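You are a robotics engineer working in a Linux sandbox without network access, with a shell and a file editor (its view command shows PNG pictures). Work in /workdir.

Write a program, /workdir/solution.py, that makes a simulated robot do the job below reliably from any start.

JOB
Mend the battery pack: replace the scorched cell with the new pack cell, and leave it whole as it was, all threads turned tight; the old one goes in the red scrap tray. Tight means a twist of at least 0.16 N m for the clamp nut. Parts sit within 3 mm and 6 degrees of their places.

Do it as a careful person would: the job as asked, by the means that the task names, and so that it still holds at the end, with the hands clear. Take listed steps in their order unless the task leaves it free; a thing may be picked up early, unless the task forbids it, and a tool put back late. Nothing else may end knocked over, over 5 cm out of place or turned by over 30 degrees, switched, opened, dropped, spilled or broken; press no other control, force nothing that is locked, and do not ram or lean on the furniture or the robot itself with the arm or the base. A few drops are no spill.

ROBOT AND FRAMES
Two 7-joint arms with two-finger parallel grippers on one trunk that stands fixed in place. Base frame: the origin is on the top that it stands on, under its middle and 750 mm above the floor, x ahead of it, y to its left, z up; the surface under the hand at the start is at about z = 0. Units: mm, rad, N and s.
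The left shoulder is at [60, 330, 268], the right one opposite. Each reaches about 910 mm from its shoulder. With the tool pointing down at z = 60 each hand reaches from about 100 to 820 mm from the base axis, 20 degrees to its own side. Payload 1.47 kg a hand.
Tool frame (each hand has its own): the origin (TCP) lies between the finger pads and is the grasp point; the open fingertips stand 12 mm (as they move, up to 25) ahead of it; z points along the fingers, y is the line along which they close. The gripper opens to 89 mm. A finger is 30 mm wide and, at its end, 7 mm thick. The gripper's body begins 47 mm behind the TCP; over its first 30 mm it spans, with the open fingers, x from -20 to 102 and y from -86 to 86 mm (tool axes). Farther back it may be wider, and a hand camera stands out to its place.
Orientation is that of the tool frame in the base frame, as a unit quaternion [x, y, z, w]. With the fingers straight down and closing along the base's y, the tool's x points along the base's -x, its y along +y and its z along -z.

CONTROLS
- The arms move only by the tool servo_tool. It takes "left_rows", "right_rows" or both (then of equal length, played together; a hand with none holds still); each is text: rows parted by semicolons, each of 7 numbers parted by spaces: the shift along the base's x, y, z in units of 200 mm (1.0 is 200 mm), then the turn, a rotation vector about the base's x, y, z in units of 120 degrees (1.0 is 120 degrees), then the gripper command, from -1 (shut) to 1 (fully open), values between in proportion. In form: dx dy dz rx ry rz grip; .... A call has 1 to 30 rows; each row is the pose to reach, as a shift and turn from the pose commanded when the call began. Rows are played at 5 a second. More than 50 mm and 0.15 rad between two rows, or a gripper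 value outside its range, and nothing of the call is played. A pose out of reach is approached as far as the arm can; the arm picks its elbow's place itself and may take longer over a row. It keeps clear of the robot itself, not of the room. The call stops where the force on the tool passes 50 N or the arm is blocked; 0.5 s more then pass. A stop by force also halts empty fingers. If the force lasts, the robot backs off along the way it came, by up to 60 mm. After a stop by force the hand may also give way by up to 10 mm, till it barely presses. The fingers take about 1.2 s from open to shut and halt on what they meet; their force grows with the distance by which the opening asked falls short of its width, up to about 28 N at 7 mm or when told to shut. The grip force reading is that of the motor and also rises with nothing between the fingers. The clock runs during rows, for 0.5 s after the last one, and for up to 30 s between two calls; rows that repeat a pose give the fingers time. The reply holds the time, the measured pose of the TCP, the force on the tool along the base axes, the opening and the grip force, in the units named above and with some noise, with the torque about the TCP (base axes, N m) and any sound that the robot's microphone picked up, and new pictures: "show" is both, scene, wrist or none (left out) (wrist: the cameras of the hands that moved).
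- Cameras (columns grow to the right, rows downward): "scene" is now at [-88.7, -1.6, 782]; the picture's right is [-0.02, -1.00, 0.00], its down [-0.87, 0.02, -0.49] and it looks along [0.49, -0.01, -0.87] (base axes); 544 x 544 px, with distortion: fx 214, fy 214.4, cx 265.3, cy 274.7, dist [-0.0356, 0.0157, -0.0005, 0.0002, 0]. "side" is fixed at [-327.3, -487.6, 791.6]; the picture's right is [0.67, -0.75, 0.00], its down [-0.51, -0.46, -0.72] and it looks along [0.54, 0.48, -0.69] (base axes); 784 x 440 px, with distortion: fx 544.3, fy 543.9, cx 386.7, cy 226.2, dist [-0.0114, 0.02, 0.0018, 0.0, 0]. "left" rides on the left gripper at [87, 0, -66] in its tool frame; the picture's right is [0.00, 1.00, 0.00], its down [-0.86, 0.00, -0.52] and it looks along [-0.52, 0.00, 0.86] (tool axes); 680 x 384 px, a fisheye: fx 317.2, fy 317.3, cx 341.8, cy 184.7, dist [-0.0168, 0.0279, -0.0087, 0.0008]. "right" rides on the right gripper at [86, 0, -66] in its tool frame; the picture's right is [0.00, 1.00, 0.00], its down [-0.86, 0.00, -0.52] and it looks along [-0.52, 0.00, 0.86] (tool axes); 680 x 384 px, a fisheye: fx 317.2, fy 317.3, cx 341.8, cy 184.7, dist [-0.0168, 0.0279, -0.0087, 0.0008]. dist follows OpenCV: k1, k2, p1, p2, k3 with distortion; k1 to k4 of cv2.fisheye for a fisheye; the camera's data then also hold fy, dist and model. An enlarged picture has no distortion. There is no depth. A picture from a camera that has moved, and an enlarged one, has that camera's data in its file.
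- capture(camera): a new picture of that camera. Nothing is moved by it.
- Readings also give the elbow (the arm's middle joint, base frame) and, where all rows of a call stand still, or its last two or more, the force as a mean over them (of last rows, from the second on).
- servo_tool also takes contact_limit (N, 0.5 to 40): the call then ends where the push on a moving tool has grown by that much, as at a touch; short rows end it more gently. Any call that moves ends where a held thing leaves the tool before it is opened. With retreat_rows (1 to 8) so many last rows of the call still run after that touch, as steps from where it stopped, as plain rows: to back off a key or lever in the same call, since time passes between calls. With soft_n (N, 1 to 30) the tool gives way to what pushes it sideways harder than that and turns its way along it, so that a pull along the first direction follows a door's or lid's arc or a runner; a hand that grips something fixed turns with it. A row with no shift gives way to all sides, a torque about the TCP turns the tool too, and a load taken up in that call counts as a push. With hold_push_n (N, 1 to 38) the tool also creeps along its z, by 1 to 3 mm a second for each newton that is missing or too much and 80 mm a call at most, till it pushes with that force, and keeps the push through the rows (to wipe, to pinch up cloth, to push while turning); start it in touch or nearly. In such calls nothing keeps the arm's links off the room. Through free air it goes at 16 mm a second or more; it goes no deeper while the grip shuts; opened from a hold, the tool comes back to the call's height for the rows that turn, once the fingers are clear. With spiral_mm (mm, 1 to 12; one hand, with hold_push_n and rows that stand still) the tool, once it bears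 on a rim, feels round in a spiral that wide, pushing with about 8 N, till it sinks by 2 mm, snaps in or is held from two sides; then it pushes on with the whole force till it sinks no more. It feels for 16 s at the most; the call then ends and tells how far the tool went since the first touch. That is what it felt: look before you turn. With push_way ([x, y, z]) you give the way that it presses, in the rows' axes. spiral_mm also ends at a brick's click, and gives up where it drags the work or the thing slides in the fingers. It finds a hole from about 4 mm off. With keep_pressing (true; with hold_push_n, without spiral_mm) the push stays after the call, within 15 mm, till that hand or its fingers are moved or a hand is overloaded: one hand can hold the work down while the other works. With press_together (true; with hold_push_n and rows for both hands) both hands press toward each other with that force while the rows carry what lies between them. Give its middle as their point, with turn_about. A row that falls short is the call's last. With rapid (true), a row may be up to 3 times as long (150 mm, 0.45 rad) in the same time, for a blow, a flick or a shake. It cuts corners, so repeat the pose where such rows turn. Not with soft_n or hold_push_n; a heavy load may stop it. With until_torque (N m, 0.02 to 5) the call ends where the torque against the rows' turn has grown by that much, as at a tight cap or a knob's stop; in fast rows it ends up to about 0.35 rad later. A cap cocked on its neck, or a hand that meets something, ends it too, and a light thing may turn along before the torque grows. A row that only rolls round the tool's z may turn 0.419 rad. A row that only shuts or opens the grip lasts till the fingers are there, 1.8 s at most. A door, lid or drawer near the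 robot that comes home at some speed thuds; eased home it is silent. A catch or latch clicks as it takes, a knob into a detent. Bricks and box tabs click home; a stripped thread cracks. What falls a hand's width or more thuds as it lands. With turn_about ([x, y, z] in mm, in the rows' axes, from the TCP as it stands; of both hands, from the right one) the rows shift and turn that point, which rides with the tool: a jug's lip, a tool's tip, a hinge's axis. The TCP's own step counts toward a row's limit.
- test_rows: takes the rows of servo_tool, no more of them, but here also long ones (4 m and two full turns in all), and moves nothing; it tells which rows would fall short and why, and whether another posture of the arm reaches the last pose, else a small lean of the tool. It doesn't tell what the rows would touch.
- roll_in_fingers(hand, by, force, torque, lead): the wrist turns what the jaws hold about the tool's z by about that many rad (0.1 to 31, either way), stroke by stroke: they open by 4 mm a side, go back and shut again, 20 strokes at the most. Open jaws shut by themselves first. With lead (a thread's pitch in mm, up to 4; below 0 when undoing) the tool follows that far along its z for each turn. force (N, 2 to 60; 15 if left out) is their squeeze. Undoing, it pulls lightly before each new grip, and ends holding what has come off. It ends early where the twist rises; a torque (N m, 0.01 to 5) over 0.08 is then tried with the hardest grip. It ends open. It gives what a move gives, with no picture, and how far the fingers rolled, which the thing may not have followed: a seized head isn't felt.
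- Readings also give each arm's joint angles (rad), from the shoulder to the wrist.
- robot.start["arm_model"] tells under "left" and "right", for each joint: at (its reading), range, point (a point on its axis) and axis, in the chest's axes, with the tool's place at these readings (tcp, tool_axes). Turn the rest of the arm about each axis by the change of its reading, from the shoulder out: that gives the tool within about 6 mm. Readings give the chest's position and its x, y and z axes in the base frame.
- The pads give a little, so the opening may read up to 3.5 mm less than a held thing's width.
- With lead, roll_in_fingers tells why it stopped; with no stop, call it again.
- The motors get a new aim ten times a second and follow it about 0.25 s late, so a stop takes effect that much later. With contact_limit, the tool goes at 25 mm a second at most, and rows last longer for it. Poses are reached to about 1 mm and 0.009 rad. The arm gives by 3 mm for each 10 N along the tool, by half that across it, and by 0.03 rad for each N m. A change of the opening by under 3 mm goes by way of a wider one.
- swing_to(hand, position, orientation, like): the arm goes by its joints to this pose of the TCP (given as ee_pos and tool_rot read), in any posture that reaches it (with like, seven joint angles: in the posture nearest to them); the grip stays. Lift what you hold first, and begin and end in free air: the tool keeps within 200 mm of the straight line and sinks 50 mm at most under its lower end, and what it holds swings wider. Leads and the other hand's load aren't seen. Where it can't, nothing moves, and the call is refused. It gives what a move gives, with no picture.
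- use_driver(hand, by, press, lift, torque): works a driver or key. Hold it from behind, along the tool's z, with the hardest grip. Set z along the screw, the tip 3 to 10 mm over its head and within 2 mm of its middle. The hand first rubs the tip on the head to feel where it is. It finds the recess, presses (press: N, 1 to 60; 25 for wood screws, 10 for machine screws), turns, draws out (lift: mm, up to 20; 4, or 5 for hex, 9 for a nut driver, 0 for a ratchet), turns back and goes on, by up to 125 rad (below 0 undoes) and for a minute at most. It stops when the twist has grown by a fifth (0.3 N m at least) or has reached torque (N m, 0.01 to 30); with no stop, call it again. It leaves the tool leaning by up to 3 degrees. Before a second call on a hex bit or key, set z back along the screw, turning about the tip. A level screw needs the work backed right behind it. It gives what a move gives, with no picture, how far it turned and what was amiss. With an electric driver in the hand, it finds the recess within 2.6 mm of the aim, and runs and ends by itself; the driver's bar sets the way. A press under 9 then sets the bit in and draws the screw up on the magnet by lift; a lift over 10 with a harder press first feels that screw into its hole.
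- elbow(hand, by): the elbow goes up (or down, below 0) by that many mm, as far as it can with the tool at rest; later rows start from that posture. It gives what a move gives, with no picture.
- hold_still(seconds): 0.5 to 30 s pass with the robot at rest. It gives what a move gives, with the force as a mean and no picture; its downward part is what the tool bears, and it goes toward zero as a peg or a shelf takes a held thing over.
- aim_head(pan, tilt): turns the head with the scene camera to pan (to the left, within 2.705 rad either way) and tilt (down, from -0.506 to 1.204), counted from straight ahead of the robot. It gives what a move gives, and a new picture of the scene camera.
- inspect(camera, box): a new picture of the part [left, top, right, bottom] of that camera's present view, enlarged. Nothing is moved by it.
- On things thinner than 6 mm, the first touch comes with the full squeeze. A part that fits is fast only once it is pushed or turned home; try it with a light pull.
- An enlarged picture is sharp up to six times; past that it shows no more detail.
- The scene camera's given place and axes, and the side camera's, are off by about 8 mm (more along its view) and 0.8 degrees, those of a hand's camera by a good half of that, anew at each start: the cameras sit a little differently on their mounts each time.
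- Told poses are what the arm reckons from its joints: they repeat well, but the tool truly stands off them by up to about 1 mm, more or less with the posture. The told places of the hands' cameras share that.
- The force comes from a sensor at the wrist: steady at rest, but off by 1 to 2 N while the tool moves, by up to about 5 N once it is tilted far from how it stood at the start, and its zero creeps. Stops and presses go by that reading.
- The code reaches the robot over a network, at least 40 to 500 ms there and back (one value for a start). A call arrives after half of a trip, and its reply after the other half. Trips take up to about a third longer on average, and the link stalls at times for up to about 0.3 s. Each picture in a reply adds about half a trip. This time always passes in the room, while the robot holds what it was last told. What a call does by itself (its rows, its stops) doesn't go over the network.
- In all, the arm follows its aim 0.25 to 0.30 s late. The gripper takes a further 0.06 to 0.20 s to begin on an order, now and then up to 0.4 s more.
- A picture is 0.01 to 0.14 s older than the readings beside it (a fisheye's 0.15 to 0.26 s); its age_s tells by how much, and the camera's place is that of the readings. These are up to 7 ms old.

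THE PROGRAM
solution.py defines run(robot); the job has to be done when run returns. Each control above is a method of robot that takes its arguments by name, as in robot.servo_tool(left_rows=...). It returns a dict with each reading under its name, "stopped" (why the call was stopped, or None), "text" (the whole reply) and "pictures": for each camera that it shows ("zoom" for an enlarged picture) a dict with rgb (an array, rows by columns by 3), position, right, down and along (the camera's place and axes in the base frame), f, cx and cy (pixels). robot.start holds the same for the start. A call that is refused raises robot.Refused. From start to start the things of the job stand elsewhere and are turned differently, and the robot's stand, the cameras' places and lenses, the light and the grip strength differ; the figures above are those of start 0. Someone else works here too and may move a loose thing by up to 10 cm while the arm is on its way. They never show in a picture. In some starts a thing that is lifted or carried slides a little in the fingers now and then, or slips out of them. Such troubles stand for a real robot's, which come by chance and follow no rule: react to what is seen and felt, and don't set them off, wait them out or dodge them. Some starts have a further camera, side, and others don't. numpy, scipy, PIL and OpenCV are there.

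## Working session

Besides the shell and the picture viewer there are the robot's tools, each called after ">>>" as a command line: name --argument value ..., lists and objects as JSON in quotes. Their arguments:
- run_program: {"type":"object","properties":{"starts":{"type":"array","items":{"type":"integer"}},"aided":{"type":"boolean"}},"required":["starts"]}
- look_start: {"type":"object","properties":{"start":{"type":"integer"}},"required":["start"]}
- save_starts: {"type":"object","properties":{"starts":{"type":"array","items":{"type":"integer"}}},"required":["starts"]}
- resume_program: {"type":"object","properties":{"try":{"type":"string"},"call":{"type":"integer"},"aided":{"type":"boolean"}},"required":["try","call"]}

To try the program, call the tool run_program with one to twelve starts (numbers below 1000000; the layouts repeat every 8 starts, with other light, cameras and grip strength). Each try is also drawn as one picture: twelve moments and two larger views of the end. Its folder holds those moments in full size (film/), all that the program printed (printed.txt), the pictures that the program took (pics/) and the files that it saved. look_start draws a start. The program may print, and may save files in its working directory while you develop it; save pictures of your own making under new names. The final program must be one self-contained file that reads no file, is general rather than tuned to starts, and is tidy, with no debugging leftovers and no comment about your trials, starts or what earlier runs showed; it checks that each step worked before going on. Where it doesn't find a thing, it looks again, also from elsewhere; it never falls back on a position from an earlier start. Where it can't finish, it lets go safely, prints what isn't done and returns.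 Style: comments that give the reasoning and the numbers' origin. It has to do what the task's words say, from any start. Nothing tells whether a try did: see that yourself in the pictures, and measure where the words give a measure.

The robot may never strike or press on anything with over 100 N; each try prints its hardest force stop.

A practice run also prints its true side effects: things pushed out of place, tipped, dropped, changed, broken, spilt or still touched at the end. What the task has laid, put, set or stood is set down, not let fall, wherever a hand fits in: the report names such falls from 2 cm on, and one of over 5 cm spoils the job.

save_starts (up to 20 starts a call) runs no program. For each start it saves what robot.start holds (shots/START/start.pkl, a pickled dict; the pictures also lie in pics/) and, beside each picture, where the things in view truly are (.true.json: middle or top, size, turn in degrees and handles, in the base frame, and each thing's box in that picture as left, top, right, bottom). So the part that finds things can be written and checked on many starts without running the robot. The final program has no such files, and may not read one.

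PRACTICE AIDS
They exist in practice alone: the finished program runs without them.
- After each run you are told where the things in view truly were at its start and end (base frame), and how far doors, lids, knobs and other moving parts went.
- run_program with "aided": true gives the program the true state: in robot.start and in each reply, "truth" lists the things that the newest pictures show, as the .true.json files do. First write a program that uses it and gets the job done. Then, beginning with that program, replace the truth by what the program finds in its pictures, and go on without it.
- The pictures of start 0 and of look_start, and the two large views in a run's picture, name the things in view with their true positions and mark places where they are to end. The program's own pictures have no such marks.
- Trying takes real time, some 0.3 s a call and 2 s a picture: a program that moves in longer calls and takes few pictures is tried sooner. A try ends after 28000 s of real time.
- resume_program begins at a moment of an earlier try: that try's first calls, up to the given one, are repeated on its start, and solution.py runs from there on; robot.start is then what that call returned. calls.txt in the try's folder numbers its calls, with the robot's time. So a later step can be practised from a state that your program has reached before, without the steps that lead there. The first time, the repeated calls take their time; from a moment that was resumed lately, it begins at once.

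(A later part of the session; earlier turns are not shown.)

>>> run_program --starts '[56,57,58,59,60,61]' --aided true

```text
start 56: the program ran to its end; ended at 623 s after 361 calls; force stops 0; side effects: none; picture: runs/030_start56/film.png
truly, at the start (base frame, mm): battery pack base middle [125.0, 43.0, 59.0], turned -83.0 degrees; pack cell middle [121.0, 81.0, 42.0], turned -83.0 degrees; pack cell middle [124.0, 56.0, 42.0], turned -83.0 degrees; pack cell middle [221.0, 313.0, 37.0], turned -66.0 degrees; pack cell middle [130.0, 4.0, 42.0], turned -83.0 degrees; cell spacer middle [125.0, 43.0, 60.0], turned -83.0 degrees; copper bus bar middle [125.0, 43.0, 78.0], turned -83.0 degrees; pressure pad middle [125.0, 43.0, 85.0], turned -83.0 degrees; protection board middle [125.0, 43.0, 94.0], turned -83.0 degrees; pack lid middle [125.0, 43.0, 102.0], turned -83.0 degrees; clamp nut middle [118.0, 106.0, 114.0], turned -83.0 degrees; clamp nut middle [133.0, -21.0, 114.0], turned -83.0 degrees; scorched cell middle [127.0, 30.0, 42.0], turned -83.0 degrees; red scrap tray top [200.0, -357.0, 4.0], turned -75.0 degrees; dust blower middle [328.0, 335.0, 56.0], turned -85.0 degrees; leaflet middle [319.0, 2.0, 133.0], turned -90.0 degrees
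truly, at the end (base frame, mm): battery pack base middle [125.0, 42.0, 59.0], turned -84.0 degrees; pack cell middle [121.0, 81.0, 43.0], turned -83.0 degrees; pack cell middle [124.0, 55.0, 43.0], turned -83.0 degrees; pack cell middle [221.0, 313.0, 37.0], turned -66.0 degrees; pack cell middle [130.0, 3.0, 43.0], turned -83.0 degrees; cell spacer middle [125.0, 42.0, 60.0], turned -84.0 degrees; pressure pad middle [125.0, 42.0, 85.0], turned -84.0 degrees; protection board middle [185.0, -199.0, 6.0], turned 129.0 degrees; pack lid middle [504.0, -535.0, 5.0], turned 90.0 degrees; clamp nut middle [239.0, -502.0, 8.0], turned 64.0 degrees; clamp nut middle [301.0, -479.0, 8.0], turned -9.0 degrees; scorched cell middle [127.0, 29.0, 43.0], turned -83.0 degrees; red scrap tray top [200.0, -357.0, 4.0], turned -75.0 degrees; dust blower middle [328.0, 335.0, 56.0], turned -85.0 degrees; leaflet middle [547.0, 445.0, 133.0], turned -90.0 degrees; spares tray middle [221.0, 313.0, 6.0], turned -66.0 degrees
77 Trying again: the left nut slipped out of the fingers
137 Trying again: the right nut slipped out of the fingers
196 Trying again: the lid slipped out of the fingers
241 Trying again: the protection board slipped out of the fingers
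279 Trying again: the protection board has been moved
304 Trying again: the protection board has been moved
314 Trying again: the protection board has been moved
358 Trying again: the protection board has been moved
358 Giving up: it did not work in 5 attempts
358 Not done: taking off the protection board; taking off the pressure pad; taking off the bus bar; finding the scorched cel

start 57: the program ran to its end; ended at 233 s after 146 calls; force stops 0; side effects: none; picture: runs/030_start57/film.png
truly, at the start (base frame, mm): battery pack base middle [131.0, 45.0, 59.0], turned -83.0 degrees; pack cell middle [126.0, 83.0, 42.0], turned -83.0 degrees; pack cell middle [129.0, 58.0, 42.0], turned -83.0 degrees; pack cell middle [170.0, 326.0, 37.0], turned -86.0 degrees; pack cell middle [136.0, 6.0, 42.0], turned -83.0 degrees; cell spacer middle [131.0, 45.0, 60.0], turned -83.0 degrees; copper bus bar middle [131.0, 45.0, 78.0], turned -83.0 degrees; pressure pad middle [131.0, 45.0, 85.0], turned -83.0 degrees; protection board middle [131.0, 45.0, 94.0], turned -83.0 degrees; pack lid middle [131.0, 45.0, 102.0], turned -83.0 degrees; clamp nut middle [123.0, 108.0, 114.0], turned -83.0 degrees; clamp nut middle [139.0, -19.0, 114.0], turned -83.0 degrees; scorched cell middle [132.0, 32.0, 42.0], turned -83.0 degrees; red scrap tray top [189.0, -347.0, 4.0], turned -124.0 degrees; leaflet middle [318.0, 15.0, 133.0], turned -90.0 degrees; dust blower middle [328.0, 335.0, 56.0], turned -85.0 degrees
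truly, at the end (base frame, mm): battery pack base middle [130.0, 45.0, 59.0], turned -83.0 degrees; pack cell middle [126.0, 84.0, 43.0], turned -83.0 degrees; pack cell middle [129.0, 58.0, 43.0], turned -83.0 degrees; pack cell middle [170.0, 326.0, 37.0], turned -86.0 degrees; pack cell middle [135.0, 7.0, 42.0], turned -83.0 degrees; cell spacer middle [130.0, 45.0, 60.0], turned -83.0 degrees; pressure pad middle [130.0, 45.0, 85.0], turned -83.0 degrees; protection board middle [130.0, 45.0, 95.0], turned -83.0 degrees; pack lid middle [130.0, 45.0, 102.0], turned -83.0 degrees; clamp nut middle [-2.0, -485.0, 13.0], turned 11.0 degrees; clamp nut middle [138.0, -18.0, 114.0], turned -83.0 degrees; scorched cell middle [132.0, 32.0, 43.0], turned -83.0 degrees; red scrap tray top [189.0, -347.0, 4.0], turned -124.0 degrees; dust blower middle [328.0, 335.0, 56.0], turned -85.0 degrees; leaflet middle [547.0, 445.0, 133.0], turned -90.0 degrees; scrap tray middle [189.0, -347.0, 13.0], turned -124.0 degrees
78 Trying again: the left nut slipped out of the fingers
137 Trying again: there is no way for the right hand
139 Trying again: there is no way for the right hand
141 Trying again: there is no way for the right hand
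143 Trying again: there is no way for the right hand
143 Giving up: it did not work in 5 attempts
143 Not done: taking off the left nut; taking off the right nut; taking off the lid; taking off the protection board; taking

start 58: the program ran to its end; ended at 468 s after 191 calls; force stops 0; side effects: none; picture: runs/030_start58/film.png
truly, at the start (base frame, mm): battery pack base middle [139.0, 31.0, 59.0], turned -95.0 degrees; pack cell middle [142.0, 70.0, 42.0], turned -95.0 degrees; pack cell middle [140.0, 44.0, 42.0], turned -95.0 degrees; pack cell middle [200.0, 304.0, 37.0], turned -57.0 degrees; pack cell middle [135.0, -8.0, 42.0], turned -95.0 degrees; cell spacer middle [139.0, 31.0, 60.0], turned -95.0 degrees; copper bus bar middle [139.0, 31.0, 78.0], turned -95.0 degrees; pressure pad middle [139.0, 31.0, 85.0], turned -95.0 degrees; protection board middle [139.0, 31.0, 94.0], turned -95.0 degrees; pack lid middle [139.0, 31.0, 102.0], turned -95.0 degrees; clamp nut middle [145.0, 95.0, 114.0], turned -95.0 degrees; clamp nut middle [133.0, -33.0, 114.0], turned -95.0 degrees; scorched cell middle [137.0, 18.0, 42.0], turned -95.0 degrees; red scrap tray top [210.0, -330.0, 4.0], turned -106.0 degrees; leaflet middle [318.0, 15.0, 133.0], turned -90.0 degrees; dust blower middle [328.0, 335.0, 56.0], turned -85.0 degrees
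truly, at the end (base frame, mm): battery pack base middle [138.0, 29.0, 59.0], turned -95.0 degrees; pack cell middle [142.0, 67.0, 43.0], turned -95.0 degrees; pack cell middle [140.0, 41.0, 43.0], turned -95.0 degrees; pack cell middle [200.0, 304.0, 37.0], turned -57.0 degrees; pack cell middle [135.0, -10.0, 43.0], turned -95.0 degrees; cell spacer middle [138.0, 28.0, 60.0], turned -95.0 degrees; copper bus bar middle [138.0, 29.0, 78.0], turned -95.0 degrees; pressure pad middle [138.0, 29.0, 85.0], turned -95.0 degrees; protection board middle [138.0, 29.0, 95.0], turned -95.0 degrees; pack lid middle [138.0, 29.0, 102.0], turned -95.0 degrees; clamp nut middle [228.0, -511.0, 8.0], turned 110.0 degrees; clamp nut middle [53.0, 21.0, 8.0], turned -40.0 degrees; scorched cell middle [137.0, 16.0, 43.0], turned -95.0 degrees; red scrap tray top [210.0, -330.0, 4.0], turned -106.0 degrees; dust blower middle [328.0, 335.0, 56.0], turned -85.0 degrees; leaflet middle [547.0, 445.0, 133.0], turned -90.0 degrees
113 Trying again: the right nut slipped out of the fingers
188 Giving up: the right nut is nowhere to be seen
188 Not done: taking off the right nut; taking off the lid; taking off the protection board; taking off the pressure pad; ta

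start 59: the program ran to its end; ended at 681 s after 285 calls; force stops 0; side effects: none; picture: runs/030_start59/film.png
truly, at the start (base frame, mm): battery pack base middle [108.0, -10.0, 59.0], turned -89.0 degrees; pack cell middle [107.0, 29.0, 42.0], turned -89.0 degrees; pack cell middle [108.0, 3.0, 42.0], turned -89.0 degrees; pack cell middle [201.0, 337.0, 37.0], turned -112.0 degrees; pack cell middle [109.0, -49.0, 42.0], turned -89.0 degrees; cell spacer middle [108.0, -10.0, 60.0], turned -89.0 degrees; copper bus bar middle [108.0, -10.0, 78.0], turned -89.0 degrees; pressure pad middle [108.0, -10.0, 85.0], turned -89.0 degrees; protection board middle [108.0, -10.0, 94.0], turned -89.0 degrees; pack lid middle [108.0, -10.0, 102.0], turned -89.0 degrees; clamp nut middle [106.0, 54.0, 114.0], turned -89.0 degrees; clamp nut middle [110.0, -74.0, 114.0], turned -89.0 degrees; scorched cell middle [108.0, -23.0, 42.0], turned -89.0 degrees; red scrap tray top [204.0, -347.0, 4.0], turned -64.0 degrees; cloth tray middle [543.0, -255.0, 11.0], turned -90.0 degrees; leaflet middle [301.0, -9.0, 133.0], turned -89.0 degrees
truly, at the end (base frame, mm): battery pack base middle [108.0, -11.0, 59.0], turned -88.0 degrees; pack cell middle [106.0, 28.0, 43.0], turned -88.0 degrees; pack cell middle [107.0, 2.0, 43.0], turned -88.0 degrees; pack cell middle [201.0, 337.0, 37.0], turned -112.0 degrees; pack cell middle [108.0, -50.0, 43.0], turned -88.0 degrees; cell spacer middle [108.0, -11.0, 60.0], turned -89.0 degrees; pressure pad middle [107.0, -11.0, 85.0], turned -89.0 degrees; protection board middle [319.0, -356.0, 6.0], turned 139.0 degrees; pack lid middle [516.0, -532.0, 5.0], turned 90.0 degrees; clamp nut middle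 [229.0, -512.0, 8.0], turned 116.0 degrees; clamp nut middle [384.0, -497.0, 8.0], turned 118.0 degrees; scorched cell middle [108.0, -24.0, 43.0], turned -88.0 degrees; red scrap tray top [204.0, -347.0, 4.0], turned -64.0 degrees; dust blower middle [328.0, 335.0, 56.0], turned -85.0 degrees; leaflet middle [547.0, 445.0, 133.0], turned -90.0 degrees; scrap tray middle [204.0, -347.0, 13.0], turned -64.0 degrees
5 Trying again: there is no way for the left hand
131 Trying again: the lid slipped out of the fingers
177 Trying again: the protection board slipped out of the fingers
240 Trying again: the protection board has been moved
257 Trying again: the fingers did not close on the protection board
270 Trying again: the protection board has been moved
282 Trying again: the protection board has been moved
282 Giving up: it did not work in 5 attempts
282 Not done: taking off the protection board; taking off the pressure pad; taking off the bus bar; finding the scorched cel

start 60: the program ran to its end; ended at 717 s after 410 calls; force stops 0; side effects: none; picture: runs/030_start60/film.png
truly, at the start (base frame, mm): battery pack base middle [136.0, 47.0, 59.0], turned -99.0 degrees; pack cell middle [142.0, 86.0, 42.0], turned -99.0 degrees; pack cell middle [138.0, 60.0, 42.0], turned -99.0 degrees; pack cell middle [219.0, 300.0, 37.0], turned -82.0 degrees; pack cell middle [130.0, 9.0, 42.0], turned -99.0 degrees; cell spacer middle [136.0, 47.0, 60.0], turned -99.0 degrees; copper bus bar middle [136.0, 47.0, 78.0], turned -99.0 degrees; pressure pad middle [136.0, 47.0, 85.0], turned -99.0 degrees; protection board middle [136.0, 47.0, 94.0], turned -99.0 degrees; pack lid middle [136.0, 47.0, 102.0], turned -99.0 degrees; clamp nut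 middle [146.0, 110.0, 114.0], turned -99.0 degrees; clamp nut middle [126.0, -16.0, 114.0], turned -99.0 degrees; scorched cell middle [134.0, 34.0, 42.0], turned -99.0 degrees; red scrap tray top [183.0, -311.0, 4.0], turned -97.0 degrees; leaflet middle [318.0, 15.0, 133.0], turned -90.0 degrees; dust blower middle [328.0, 335.0, 56.0], turned -85.0 degrees
truly, at the end (base frame, mm): battery pack base middle [136.0, 46.0, 59.0], turned -99.0 degrees; pack cell middle [142.0, 85.0, 43.0], turned -99.0 degrees; pack cell middle [138.0, 59.0, 43.0], turned -99.0 degrees; pack cell middle [64.0, -168.0, 9.0], turned -129.0 degrees; pack cell middle [130.0, 8.0, 43.0], turned -99.0 degrees; cell spacer middle [135.0, 46.0, 60.0], turned -99.0 degrees; copper bus bar middle [300.0, -365.0, 3.0], turned -90.0 degrees; pressure pad middle [360.0, -330.0, 4.0], turned -90.0 degrees; protection board middle [432.0, -535.0, 6.0], turned 90.0 degrees; pack lid middle [505.0, -534.0, 5.0], turned 90.0 degrees; clamp nut middle [228.0, -510.0, 8.0], turned 104.0 degrees; clamp nut middle [288.0, -474.0, 8.0], turned 104.0 degrees; scorched cell middle [182.0, -312.0, 37.0], turned -171.0 degrees; red scrap tray top [183.0, -311.0, 4.0], turned -97.0 degrees; dust blower middle [328.0, 335.0, 56.0], turned -85.0 degrees; leaflet middle [547.0, 445.0, 133.0], turned -90.0 degrees
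77 Trying again: the left nut slipped out of the fingers
135 Trying again: the right nut slipped out of the fingers
298 Trying again: the new cell slipped out of the fingers
407 Giving up: the new cell is nowhere to be seen
407 Not done: fitting the new cell; fitting the bus bar; fitting the pressure pad; fitting the protection board; fitting the

start 61: the program ran to its end; ended at 623 s after 338 calls; force stops 0; side effects: none; picture: runs/030_start61/film.png
truly, at the start (base frame, mm): battery pack base middle [143.0, 35.0, 59.0], turned -93.0 degrees; pack cell middle [145.0, 74.0, 42.0], turned -93.0 degrees; pack cell middle [144.0, 48.0, 42.0], turned -93.0 degrees; pack cell middle [225.0, 306.0, 37.0], turned -77.0 degrees; pack cell middle [141.0, -4.0, 42.0], turned -93.0 degrees; cell spacer middle [143.0, 35.0, 60.0], turned -93.0 degrees; copper bus bar middle [143.0, 35.0, 78.0], turned -93.0 degrees; pressure pad middle [143.0, 35.0, 85.0], turned -93.0 degrees; protection board middle [143.0, 35.0, 94.0], turned -93.0 degrees; pack lid middle [143.0, 35.0, 102.0], turned -93.0 degrees; clamp nut middle [146.0, 99.0, 114.0], turned -93.0 degrees; clamp nut middle [140.0, -29.0, 114.0], turned -93.0 degrees; scorched cell middle [143.0, 22.0, 42.0], turned -93.0 degrees; red scrap tray top [225.0, -331.0, 4.0], turned -59.0 degrees; leaflet middle [318.0, 15.0, 133.0], turned -90.0 degrees; dust blower middle [328.0, 335.0, 56.0], turned -85.0 degrees
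truly, at the end (base frame, mm): battery pack base middle [143.0, 34.0, 59.0], turned -92.0 degrees; pack cell middle [145.0, 73.0, 43.0], turned -92.0 degrees; pack cell middle [143.0, 47.0, 43.0], turned -92.0 degrees; pack cell middle [301.0, 292.0, 9.0], turned -110.0 degrees; pack cell middle [141.0, -5.0, 43.0], turned -92.0 degrees; cell spacer middle [143.0, 34.0, 60.0], turned -93.0 degrees; copper bus bar middle [277.0, -450.0, 3.0], turned -180.0 degrees; pressure pad middle [336.0, -331.0, 4.0], turned -90.0 degrees; protection board middle [397.0, -329.0, 6.0], turned -90.0 degrees; pack lid middle [433.0, -534.0, 5.0], turned 90.0 degrees; clamp nut middle [228.0, -510.0, 8.0], turned 115.0 degrees; clamp nut middle [504.0, -474.0, 8.0], turned -73.0 degrees; scorched cell middle [224.0, -332.0, 37.0], turned 180.0 degrees; red scrap tray top [225.0, -331.0, 4.0], turned -59.0 degrees; dust blower middle [328.0, 335.0, 56.0], turned -85.0 degrees; leaflet middle [547.0, 445.0, 133.0], turned -90.0 degrees
252 Trying again: the new cell slipped out of the fingers
335 Giving up: the new cell is nowhere to be seen
335 Not done: fitting the new cell; fitting the bus bar; fitting the pressure pad; fitting the protection board; fitting the
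```

```bash
cd /workdir; ls; ls runs | tail -20; wc -l src/*; cat build.sh dev.sh lg.sh
```

```text
a1.py
build.sh
col.py
dbg.py
dev.sh
e.py
e1.py
e2.py
fix.pkl
fix5.pkl
geo.py
inj.py
kin.py
lg.sh
lib0.py
m.png
m2.png
meas.py
mont.py
off.py
ortho.py
pics
plans.py
pr.sh
pri.py
qplot.py
qs.py
rep.py
runs
shots
sol.py
solution.py
src
start0
summ.py
t1.py
t10.py
t11.py
t12.py
t13.py
t14.py
t15.py
t1b.py
t2.py
t3.py
t4.py
t5.py
t6.py
t7.py
t8.py
t9.py
x1.py
x2.py
x3.py
x4.py
x5.py
026_start47
027_start38
027_start39
027_start41
027_start43
028_start41
029_start48
029_start49
029_start50
029_start51
029_start52
029_start53
029_start54
029_start55
030_start56
030_start57
030_start58
030_start59
030_start60
030_start61
  183 src/a_parts.py
  238 src/b_sight.py
  230 src/c_arm.py
  108 src/d_room.py
  647 src/e_job.py
 1406 total
cd /workdir; cat src/*.py > ${1:-sol.py}
cd /workdir; bash build.sh; cat sol.py dbg.py > solution.py; python3 -m pyflakes sol.py 2>/dev/null; python3 -c "import sol"
# lg.sh dir [from] [to] : condensed log
awk -v a=${2:-0} -v b=${3:-9999} '$1>=a && $1<=b' $1/log.txt | sed 's/ q \[[^]]*\]//; s/: the force on the tool changed.*/ touch/; s/new\///g' | grep -v "capture$\|inspect$" | cut -c1-200
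```

```bash
cd /workdir; cat src/a_parts.py src/b_sight.py
```

```text
"""Mend the battery pack.

The pack is a stack on two threaded posts: four cells in a spacer, then a bus
bar, a pad, a board and a lid, clamped by two nuts. The program takes the nuts
and the plates off and parks them on free table, stands the scorched cell in the
red tray, puts the new one in its place and builds the stack up again.

Each thing is looked at just before it is touched and measured again in the
fingers before it is fitted, since things may be moved, slide or slip out.
Lengths are in mm and angles in rad, in the base frame unless said otherwise.
"""
import itertools
from collections import namedtuple

import cv2
import numpy as np
from scipy.optimize import least_squares
from scipy.spatial.transform import Rotation

UP = np.array([0.0, 0.0, 1.0])
DEG = np.pi / 180


class Stuck(Exception):
    """The job cannot go on."""


class Misfit(Exception):
    """A step has not worked, but may with a new look and a new grip."""


class Lost(Misfit):
    """A part has left the fingers before its time and has to be looked for."""

    def __init__(self, thing, how):
        super().__init__(f'the {thing.name} {how}')
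        self.thing = thing


def wrap(angle, period=2 * np.pi):
    return (angle + period / 2) % period - period / 2


def at(place, z):
    return np.array([place[0], place[1], z], float)


def towards(heading):
    return np.array([np.cos(heading), np.sin(heading), 0.0])


def apart(a, b):
    return float(np.hypot(a[0] - b[0], a[1] - b[1]))


# ------------------------------------------------------------------ the parts

class Shape(namedtuple('Shape', 'length width corner')):
    """A rectangle with round corners; a disc where all of it is corner."""

    def distance(self, x, y):
        """Signed distance from the outline, negative inside."""
        a = np.abs(x) - self.length / 2 + self.corner
        b = np.abs(y) - self.width / 2 + self.corner
        outside = np.hypot(np.maximum(a, 0), np.maximum(b, 0))
        return outside + np.minimum(np.maximum(a, b), 0) - self.corner

    def outline(self):
        """Points round the outline, and the outward direction at each."""
        half = np.array([self.length / 2 - self.corner, self.width / 2 - self.corner, 0])
        normals = [towards(a) for a in np.arange(7.5, 360, 15) * DEG]
        cores = [np.sign(n) * half for n in normals]
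        for along, across, spacing in ((0, 1, 5), (1, 0, 2)):
            for s in np.linspace(-1, 1, int(2 * half[along] / spacing)):
                for side in (-1, 1):
                    normals.append(side * np.eye(3)[across])
                    cores.append((normals[-1] + s * np.eye(3)[along]) * half)
        return np.array(cores) + self.corner * np.array(normals), np.array(normals)


def disc(diameter):
    return Shape(diameter, diameter, diameter / 2)


# A thing's pose is (x, y, z, heading, pitch, roll): the middle of its top face
# and the turn of its long axis. It is described to the cameras in two ways.
# A Patch serves the rough search: at height z the colour fills the band `has`
# and is missing from the band `lacks` (distances from the shape's outline).
# A Rim serves the exact fit: the outline of a face of that colour at (x, z),
# with an upright wall of the same colour reaching `wall` below it.
Patch = namedtuple('Patch', 'colour shape z has lacks', defaults=(0, (-99, 0), (1, 7)))
Rim = namedtuple('Rim', 'colour shape wall x z', defaults=(0, 0, 0))


class Thing:
    def __init__(self, name, shape, height, patches=(), rims=(), seat=None, station=0.0):
        self.name, self.shape, self.height = name, shape, height
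        self.patches, self.rims = patches, rims
        self.round = shape.length == shape.width
        self.seat = seat                # height of its top when it is in the pack
        self.station = station          # its place along the pack
        self.in_pack = seat is not None
        self.pose = None                # where it was last seen or put

    def covers(self, place, margin=0):
        return self.shape.distance(*turn_of(self.pose).inv().apply(place[:3] - self.pose[:3])[:2]) < margin


# Sizes and heights are measured on the parts themselves.
POST = 64.0                             # from the pack's middle to a post
POST_TOP = 118.0
CELL_TOP = 75.0
SPACER_TOP = 64.0
BASE_TOP = 10.0
CELL_STATIONS = (-39.0, -13.0, 13.0, 39.0)
PITCH = 1.0                             # of the posts' thread
TRAY_FLOOR = 4.0
CELL_CAP = disc(14.2)                   # the white end of a sound cell, 1.3 mm under its pole
NUT_RIM = Rim('dark', disc(25.6), 8.5, z=-0.5)


def plate(name, colour, shape, height, seat):
    return Thing(name, shape, height, [Patch(colour, shape)], [Rim(colour, shape, 6)], seat)


def make_plates():
    """The plates from the lowest up. The board is known by its green print."""
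    green = Shape(100.5, 28.2, 0.5)
    return [plate('bus bar', 'orange', Shape(146, 18, 4), 6, 81),
            plate('pressure pad', 'red', Shape(146, 26, 6), 8, 89),
            Thing('protection board', Shape(146, 34, 7), 8, [Patch('green', green)],
                  [Rim('green', green, z=0.5)], 97),
            plate('lid', 'blue', Shape(150, 40, 6), 10, 107)]


def make_nut(name, station):
    # Seen aslant, the wall widens the black blot by up to 5 mm.
    patch = Patch('dark', disc(26), -5, (-99, 0), (5, 10))
    return Thing(name, disc(26), 15, [patch], [NUT_RIM], 122, station)


def make_new_cell():
    patches = [Patch('orange', CELL_CAP, -1, (0, 2), (-99, -1)),
               Patch('orange', disc(18), -58, (-99, -2), (3, 9))]
    rims = [Rim('pale', CELL_CAP, z=-1.3), Rim('orange', disc(18), 63, z=-1.3)]
    cell = Thing('new cell', disc(18), 65, patches, rims, CELL_TOP)
    cell.in_pack = False
    return cell


def make_scorched_cell():
    """Its black skin mirrors what is round it, but its pole is always tarnished."""
    pole = disc(8)
    patches = [Patch('orange', pole, 0, (-99, -0.5), (1, 4)), Patch('pale', pole, -1, (1, 4), (-99, -0.5))]
    rims = [Rim('orange', pole, 1), Rim('pale', disc(17.2), z=-1.3)]
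    return Thing('scorched cell', disc(18), 65, patches, rims, CELL_TOP)


def make_spacer():
    shape = Shape(146, 34, 6)
    patches = [Patch('light', shape, 0, (-6, 0)), Patch('orange', Shape(96, 18, 9), 6)]
    rims = [Rim('light', shape, 8)] + [Rim('pale', CELL_CAP, 0, x, 9.7) for x in CELL_STATIONS]
    return Thing('spacer', shape, 8, patches, rims, SPACER_TOP)


def make_frame():
    """The rest of the pack, which only has to be kept clear of."""
    return [Thing('base', Shape(170, 90, 8), 20, seat=20),
            Thing('cells', Shape(96, 18, 9), 65, seat=CELL_TOP),
            *(Thing('post', disc(6), 110, seat=POST_TOP, station=x) for x in (-POST, POST))]


def make_tray():
    shape = Shape(130, 76, 8)
    return Thing('red tray', shape, 26, [Patch('red', shape, -8)], [Rim('red', shape, 20)])


def make_drawing():
    """The lid as the leaflet shows it from above; it tells where the leaflet stands."""
    shape = Shape(104, 28, 4)
    return Thing('leaflet', shape, 43, [Patch('blue', shape), Patch('dark', shape, 0, (3, 10), (-99, -3))])


# -------------------------------------------------------------------- seeing

# Hue (degrees), saturation and value of each colour, once the picture is scaled
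# so that the table is white with value 1. Hue hardly changes with the light.
COLOURS = {'red': ((-15, 13), (0.4, 1), (0.08, 9)),
           'orange': ((15, 55), (0.35, 1), (0.15, 9)),
           'green': ((105, 170), (0.25, 1), (0.05, 9)),
           'blue': ((205, 235), (0.45, 1), (0.15, 9)),
           'pale': ((-60, 300), (0, 0.3), (0.15, 9)),
           'table': ((-60, 300), (0, 0.2), (0.42, 9))}
SEEN = 0.35                             # share of an outline that must lie on edges; chance gives up to 0.25


class View:
    """A picture and the camera that took it.

    `fix` is how the camera truly sits on its mount: a turn and a shift in its
    own axes. `white` is taken from the picture unless it is given.
    """

    def __init__(self, picture, fix=np.zeros(6), white=None):
        self.lens = picture
        rgb = picture['rgb'].astype(np.float32)
        self.white = self.white_of(rgb) if white is None else white
        self.rgb = cv2.GaussianBlur(rgb / self.white, (0, 0), 0.7)
        self.hsv = cv2.cvtColor(self.rgb, cv2.COLOR_RGB2HSV)
        self.hsv[..., 0] = (self.hsv[..., 0] + 60) % 360 - 60
        self.masks = {}
        self.correct(fix)

    @staticmethod
    def white_of(rgb):
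        """The table, the leaflet and the arms are the palest things in any wide view."""
        pixels = rgb[::3, ::3].reshape(-1, 3)
        pixels = pixels[pixels.max(1) < 250]
        paleness = pixels.min(1)
        low, high = np.percentile(paleness, [75, 95])
        return np.maximum(np.median(pixels[(paleness >= low) & (paleness <= high)], 0), 1)

    def correct(self, fix):
        told = np.array([self.lens[k] for k in ('right', 'down', 'along')], float).T
        self.axes = told @ Rotation.from_rotvec(fix[:3]).as_matrix()
        self.origin = np.array(self.lens['position']) + told @ fix[3:]

    def project(self, points):
        lens = self.lens
        q = (points - self.origin) @ self.axes
        xy = q[..., :2] / np.maximum(q[..., 2:], 1e-3)
        r = np.maximum(np.linalg.norm(xy, axis=-1, keepdims=True), 1e-9)
        if lens.get('model') == 'fisheye':
            t = np.arctan(r)
            xy = xy * t / r * np.polyval([*lens['dist'][::-1], 1], t * t)
        elif lens.get('dist') is not None:
            xy = xy * (1 + lens['dist'][0] * r ** 2 + lens['dist'][1] * r ** 4)
        return xy * [lens['f'], lens.get('fy', lens['f'])] + [lens['cx'], lens['cy']]

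    def mask(self, colour):
        """How far each pixel has the colour. Sheen and shade leave dark and light a matter of degree."""
        if colour not in self.masks:
            if colour in COLOURS:
                low, high = np.array(COLOURS[colour]).T
                mask = ((self.hsv >= low) & (self.hsv <= high)).all(-1)
            else:
                dark = np.clip(-np.log(self.hsv[..., 2] / 1.3 + 1e-6) / 2, 0, 1.2)
                mask = dark if colour == 'dark' else 1 - dark
            self.masks[colour] = mask.astype(np.float32)
        return self.masks[colour]

    @staticmethod
    def read(image, pixels, outside=0.0):
        pixels = np.clip(pixels, -9, 9999).astype(np.float32)
        return cv2.remap(image, pixels, None, cv2.INTER_LINEAR, borderValue=[outside] * 3)

    def from_above(self, colour, centre, z, span, step, outside=0.0):
        """Where the level z shows that colour: a map by (x, y) round `centre`, and its places."""
        ticks = np.arange(-round(span / step), round(span / step) + 1) * step
        places = np.stack(np.meshgrid(centre[0] + ticks, centre[1] + ticks, z, indexing='ij'), -1)[:, :, 0]
        return self.read(self.mask(colour), self.project(places), outside), places

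    def share(self, colour, centre, radius):
        """How much of a level square round that point shows the colour."""
        return float(self.from_above(colour, centre, centre[2], radius, radius / 6)[0].mean())

    def paleness(self, centre, radius):
        """The mean of the weakest colour channel over such a square: 1 for white."""
        places = self.from_above('pale', centre, centre[2], radius, radius / 6)[1]
        return float(self.read(self.rgb, self.project(places)).min(-1).mean())


def rough_poses(view, thing, centre, z, span, count=3):
    """The likeliest level poses of a thing with its top at z, within `span` of `centre`."""
    step = 1.0 if thing.shape.width < 20 and thing.round else 2.0
    size = int((thing.shape.length / 2 + 16) / step)
    x, y = np.mgrid[-size:size + 1, -size:size + 1] * step
    maps = [view.from_above(p.colour, centre, z + p.z, span + size * step, step) for p in thing.patches]
    headings = [0.0] if thing.round else np.arange(0, 180, 4) * DEG
    scores = []
    for heading in headings:
        c, s = np.cos(heading), np.sin(heading)
        score = 0
        for patch, (colour_map, _) in zip(thing.patches, maps):
            d = patch.shape.distance(c * x + s * y, c * y - s * x)
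            has, lacks = ((d > low) & (d <= high) for low, high in (patch.has, patch.lacks))
            score += cv2.filter2D(colour_map, -1, has / has.sum() - lacks / lacks.sum())
        scores.append(score[size:-size, size:-size] / len(maps))
    scores, places = np.array(scores), maps[0][1][size:-size, size:-size]
    poses = []
    while len(poses) < count and scores.max() > 0.3:
        k, i, j = np.unravel_index(scores.argmax(), scores.shape)
        poses.append(np.array([*places[i, j, :2], z, headings[k], 0, 0]))
        scores[:, np.linalg.norm(places - places[i, j], axis=-1) < thing.shape.length / 2 + 12] = 0
    return poses


def turn_of(pose):
    return Rotation.from_euler('ZYX', pose[3:6])


class Outline:
    """The rims of a thing as points that can be matched with a picture's edges."""

    def __init__(self, rims):
        parts = [(rim, *rim.shape.outline()) for rim in rims]
        self.points = np.vstack([points + [rim.x, 0, rim.z] for rim, points, _ in parts])
        self.normals = np.vstack([normals for _, _, normals in parts])
        self.walls = np.concatenate([[rim.wall] * len(points) for rim, points, _ in parts])
        self.colours = np.concatenate([[rim.colour] * len(points) for rim, points, _ in parts])

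    def match(self, view, pose, reach):
        """Looks across the outline, `reach` mm either way, for the edge of the face.

        Returns the matched points (in the thing's frame), their edges in the
        picture, and the edges' normals in mm per pixel.
        """
        turn = turn_of(pose)
        # Where a wall faces the camera, the colour ends at its foot.
        eye = turn.inv().apply(view.origin - pose[:3])
        facing = np.sum((eye - self.points) * self.normals, 1) > 0
        local = self.points - np.outer(self.walls * facing, UP)
        world = turn.apply(local) + pose[:3]
        pixels = view.project(world)
        tangent = view.project(world + 0.1 * turn.apply(np.cross(UP, self.normals))) - pixels
        normal = tangent[:, ::-1] * [-1, 1] / (np.linalg.norm(tangent, axis=1, keepdims=True) + 1e-12)
        normal *= np.sign(np.sum(normal * (view.project(world + turn.apply(self.normals)) - pixels), 1))[:, None]
        scale = view.lens['f'] / np.linalg.norm(world - view.origin, axis=1)

        offsets = np.outer(np.maximum(reach * scale, 3.5), np.linspace(-1, 1, 33))
        lines = pixels[:, None] + offsets[..., None] * normal[:, None]
        # The root evens out the contrast of lit and shaded edges.
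        profile = np.sqrt(view.read(view.rgb, lines))
        slope = np.linalg.norm(profile[:, 4:] - profile[:, :-4], axis=-1)
        aside = (np.maximum(scale, 2.5)[:, None] * normal)[:, None]
        ends = np.zeros(offsets.shape, bool)
        for colour in set(self.colours):
            own = self.colours == colour
            within, beyond = (view.read(view.mask(colour), (lines + side * aside)[own]) for side in (-1, 1))
            ends[own] = (within > 0.3) & (beyond < within - 0.08)
        # Stacked parts give edges close together: the face's own is the first clear one from within.
        middle = slope[:, 1:-1]
        peaks = (middle >= slope[:, :-2]) & (middle > slope[:, 2:]) & ends[:, 3:-3]
        peaks &= middle > np.maximum(0.45 * np.where(peaks, middle, 0).max(1, keepdims=True), 0.015)
        rows, k = np.arange(len(local)), peaks.argmax(1)
        before, top, after = (slope[rows, k + i] for i in range(3))
        between = (before - after) / np.minimum(2 * (before - 2 * top + after), -1e-9)
        edges = pixels + normal * (offsets[rows, k + 3] + between * offsets[:, 17])[:, None]
        seen = ((lines >= 0) & (lines <= np.array(view.rgb.shape[1::-1]) - 1)).all((1, 2))
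        good = seen & peaks.any(1)
        return local[good], edges[good], (normal / scale[:, None])[good]


def adjust(sightings, guess, spread, reaches=(6, 4, 2.5, 1.5, 1.5)):
    """Changes the numbers in `guess` until the outlines lie on the pictures' edges.

    `sightings(numbers)` lists (view, outline, pose); `spread` is how far each
    number may be off, 0 if it is known. Returns the numbers and the share of the
    outlines that then has an edge within 0.5 mm (or within 0.7 pixels).
    """
    numbers, spread = np.array(guess, float), np.array(spread, float)
    free = np.flatnonzero(spread)
    for reach in reaches:
        matches = [outline.match(view, pose, reach) for view, outline, pose in sightings(numbers)]

        def misfit(values):
            return np.concatenate([
                np.sum((view.project(turn_of(pose).apply(local) + pose[:3]) - edges) * normals, 1)
                for (view, _, pose), (local, edges, normals) in zip(sightings(values), matches)])

        error = misfit(numbers)
        slopes = np.array([misfit(numbers + 1e-3 * spread * np.eye(len(spread))[i]) - error for i in free]).T * 1e3
        strayed, change = (numbers - guess)[free] / spread[free], np.zeros(len(free))
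        # Least squares in which stray edges count less and less. Neighbouring
        # points err together, so each counts as if it were good to 0.7 mm only.
        for tolerance in reach / np.array([2, 4, 8]):
            weight = 2 / (1 + ((error + slopes @ change) / tolerance) ** 2)
            change = -np.linalg.solve((slopes.T * weight) @ slopes + np.eye(len(free)),
                                      (slopes.T * weight) @ error + strayed)
        numbers[free] += change * spread[free]
    pixel = np.concatenate([np.linalg.norm(normals, axis=1) for _, _, normals in matches])
    close = np.abs(misfit(numbers)) < np.maximum(0.5, 0.7 * pixel)
    return numbers, close.sum() / sum(len(outline.points) for _, outline, _ in sightings(numbers))


def fit_pose(view, rims, guess, spread, **options):
    outline = Outline(rims)
    return adjust(lambda pose: [(view, outline, pose)], guess, spread, **options)


def best_fit(view, rims, guesses, spread, **options):
    """The pose that fits best from any of the guesses, and how well it fits."""
    return max((fit_pose(view, rims, guess, spread, **options) for guess in guesses), key=lambda fit: fit[1])


def mounting(views, poses, outline, z):
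    """The camera's fix by which its views of one thing at height z agree.

    `poses` are what each view shows by itself. Returns the thing's true pose,
    the fix, and how well the two fit the views.
    """
    def pixels(view, pose):
        return view.project(turn_of(pose).apply(outline.points) + pose[:3]).ravel()

    def sightings(numbers):
        for view in views:
            view.correct(numbers[6:])
        return [(view, outline, numbers[:6]) for view in views]

    def misfit(change):
        expected = [pixels(view, pose) for view, _, pose in sightings(guess + change * spread)]
        return np.r_[0.2 * (np.concatenate(expected) - seen), change]

    seen = np.concatenate([pixels(view, pose) for view, pose in zip(views, poses)])
    guess = np.r_[at(poses[-1], z), poses[-1][3], np.zeros(8)]
    spread = np.array([10, 10, 0, 0.1, 0, 0] + [0.008] * 3 + [4] * 3)
    guess = guess + least_squares(misfit, np.zeros(12)).x * spread
    numbers, quality = adjust(sightings, guess, spread, reaches=(2, 1.5, 1.5))
    return numbers[:6], numbers[6:], quality
```

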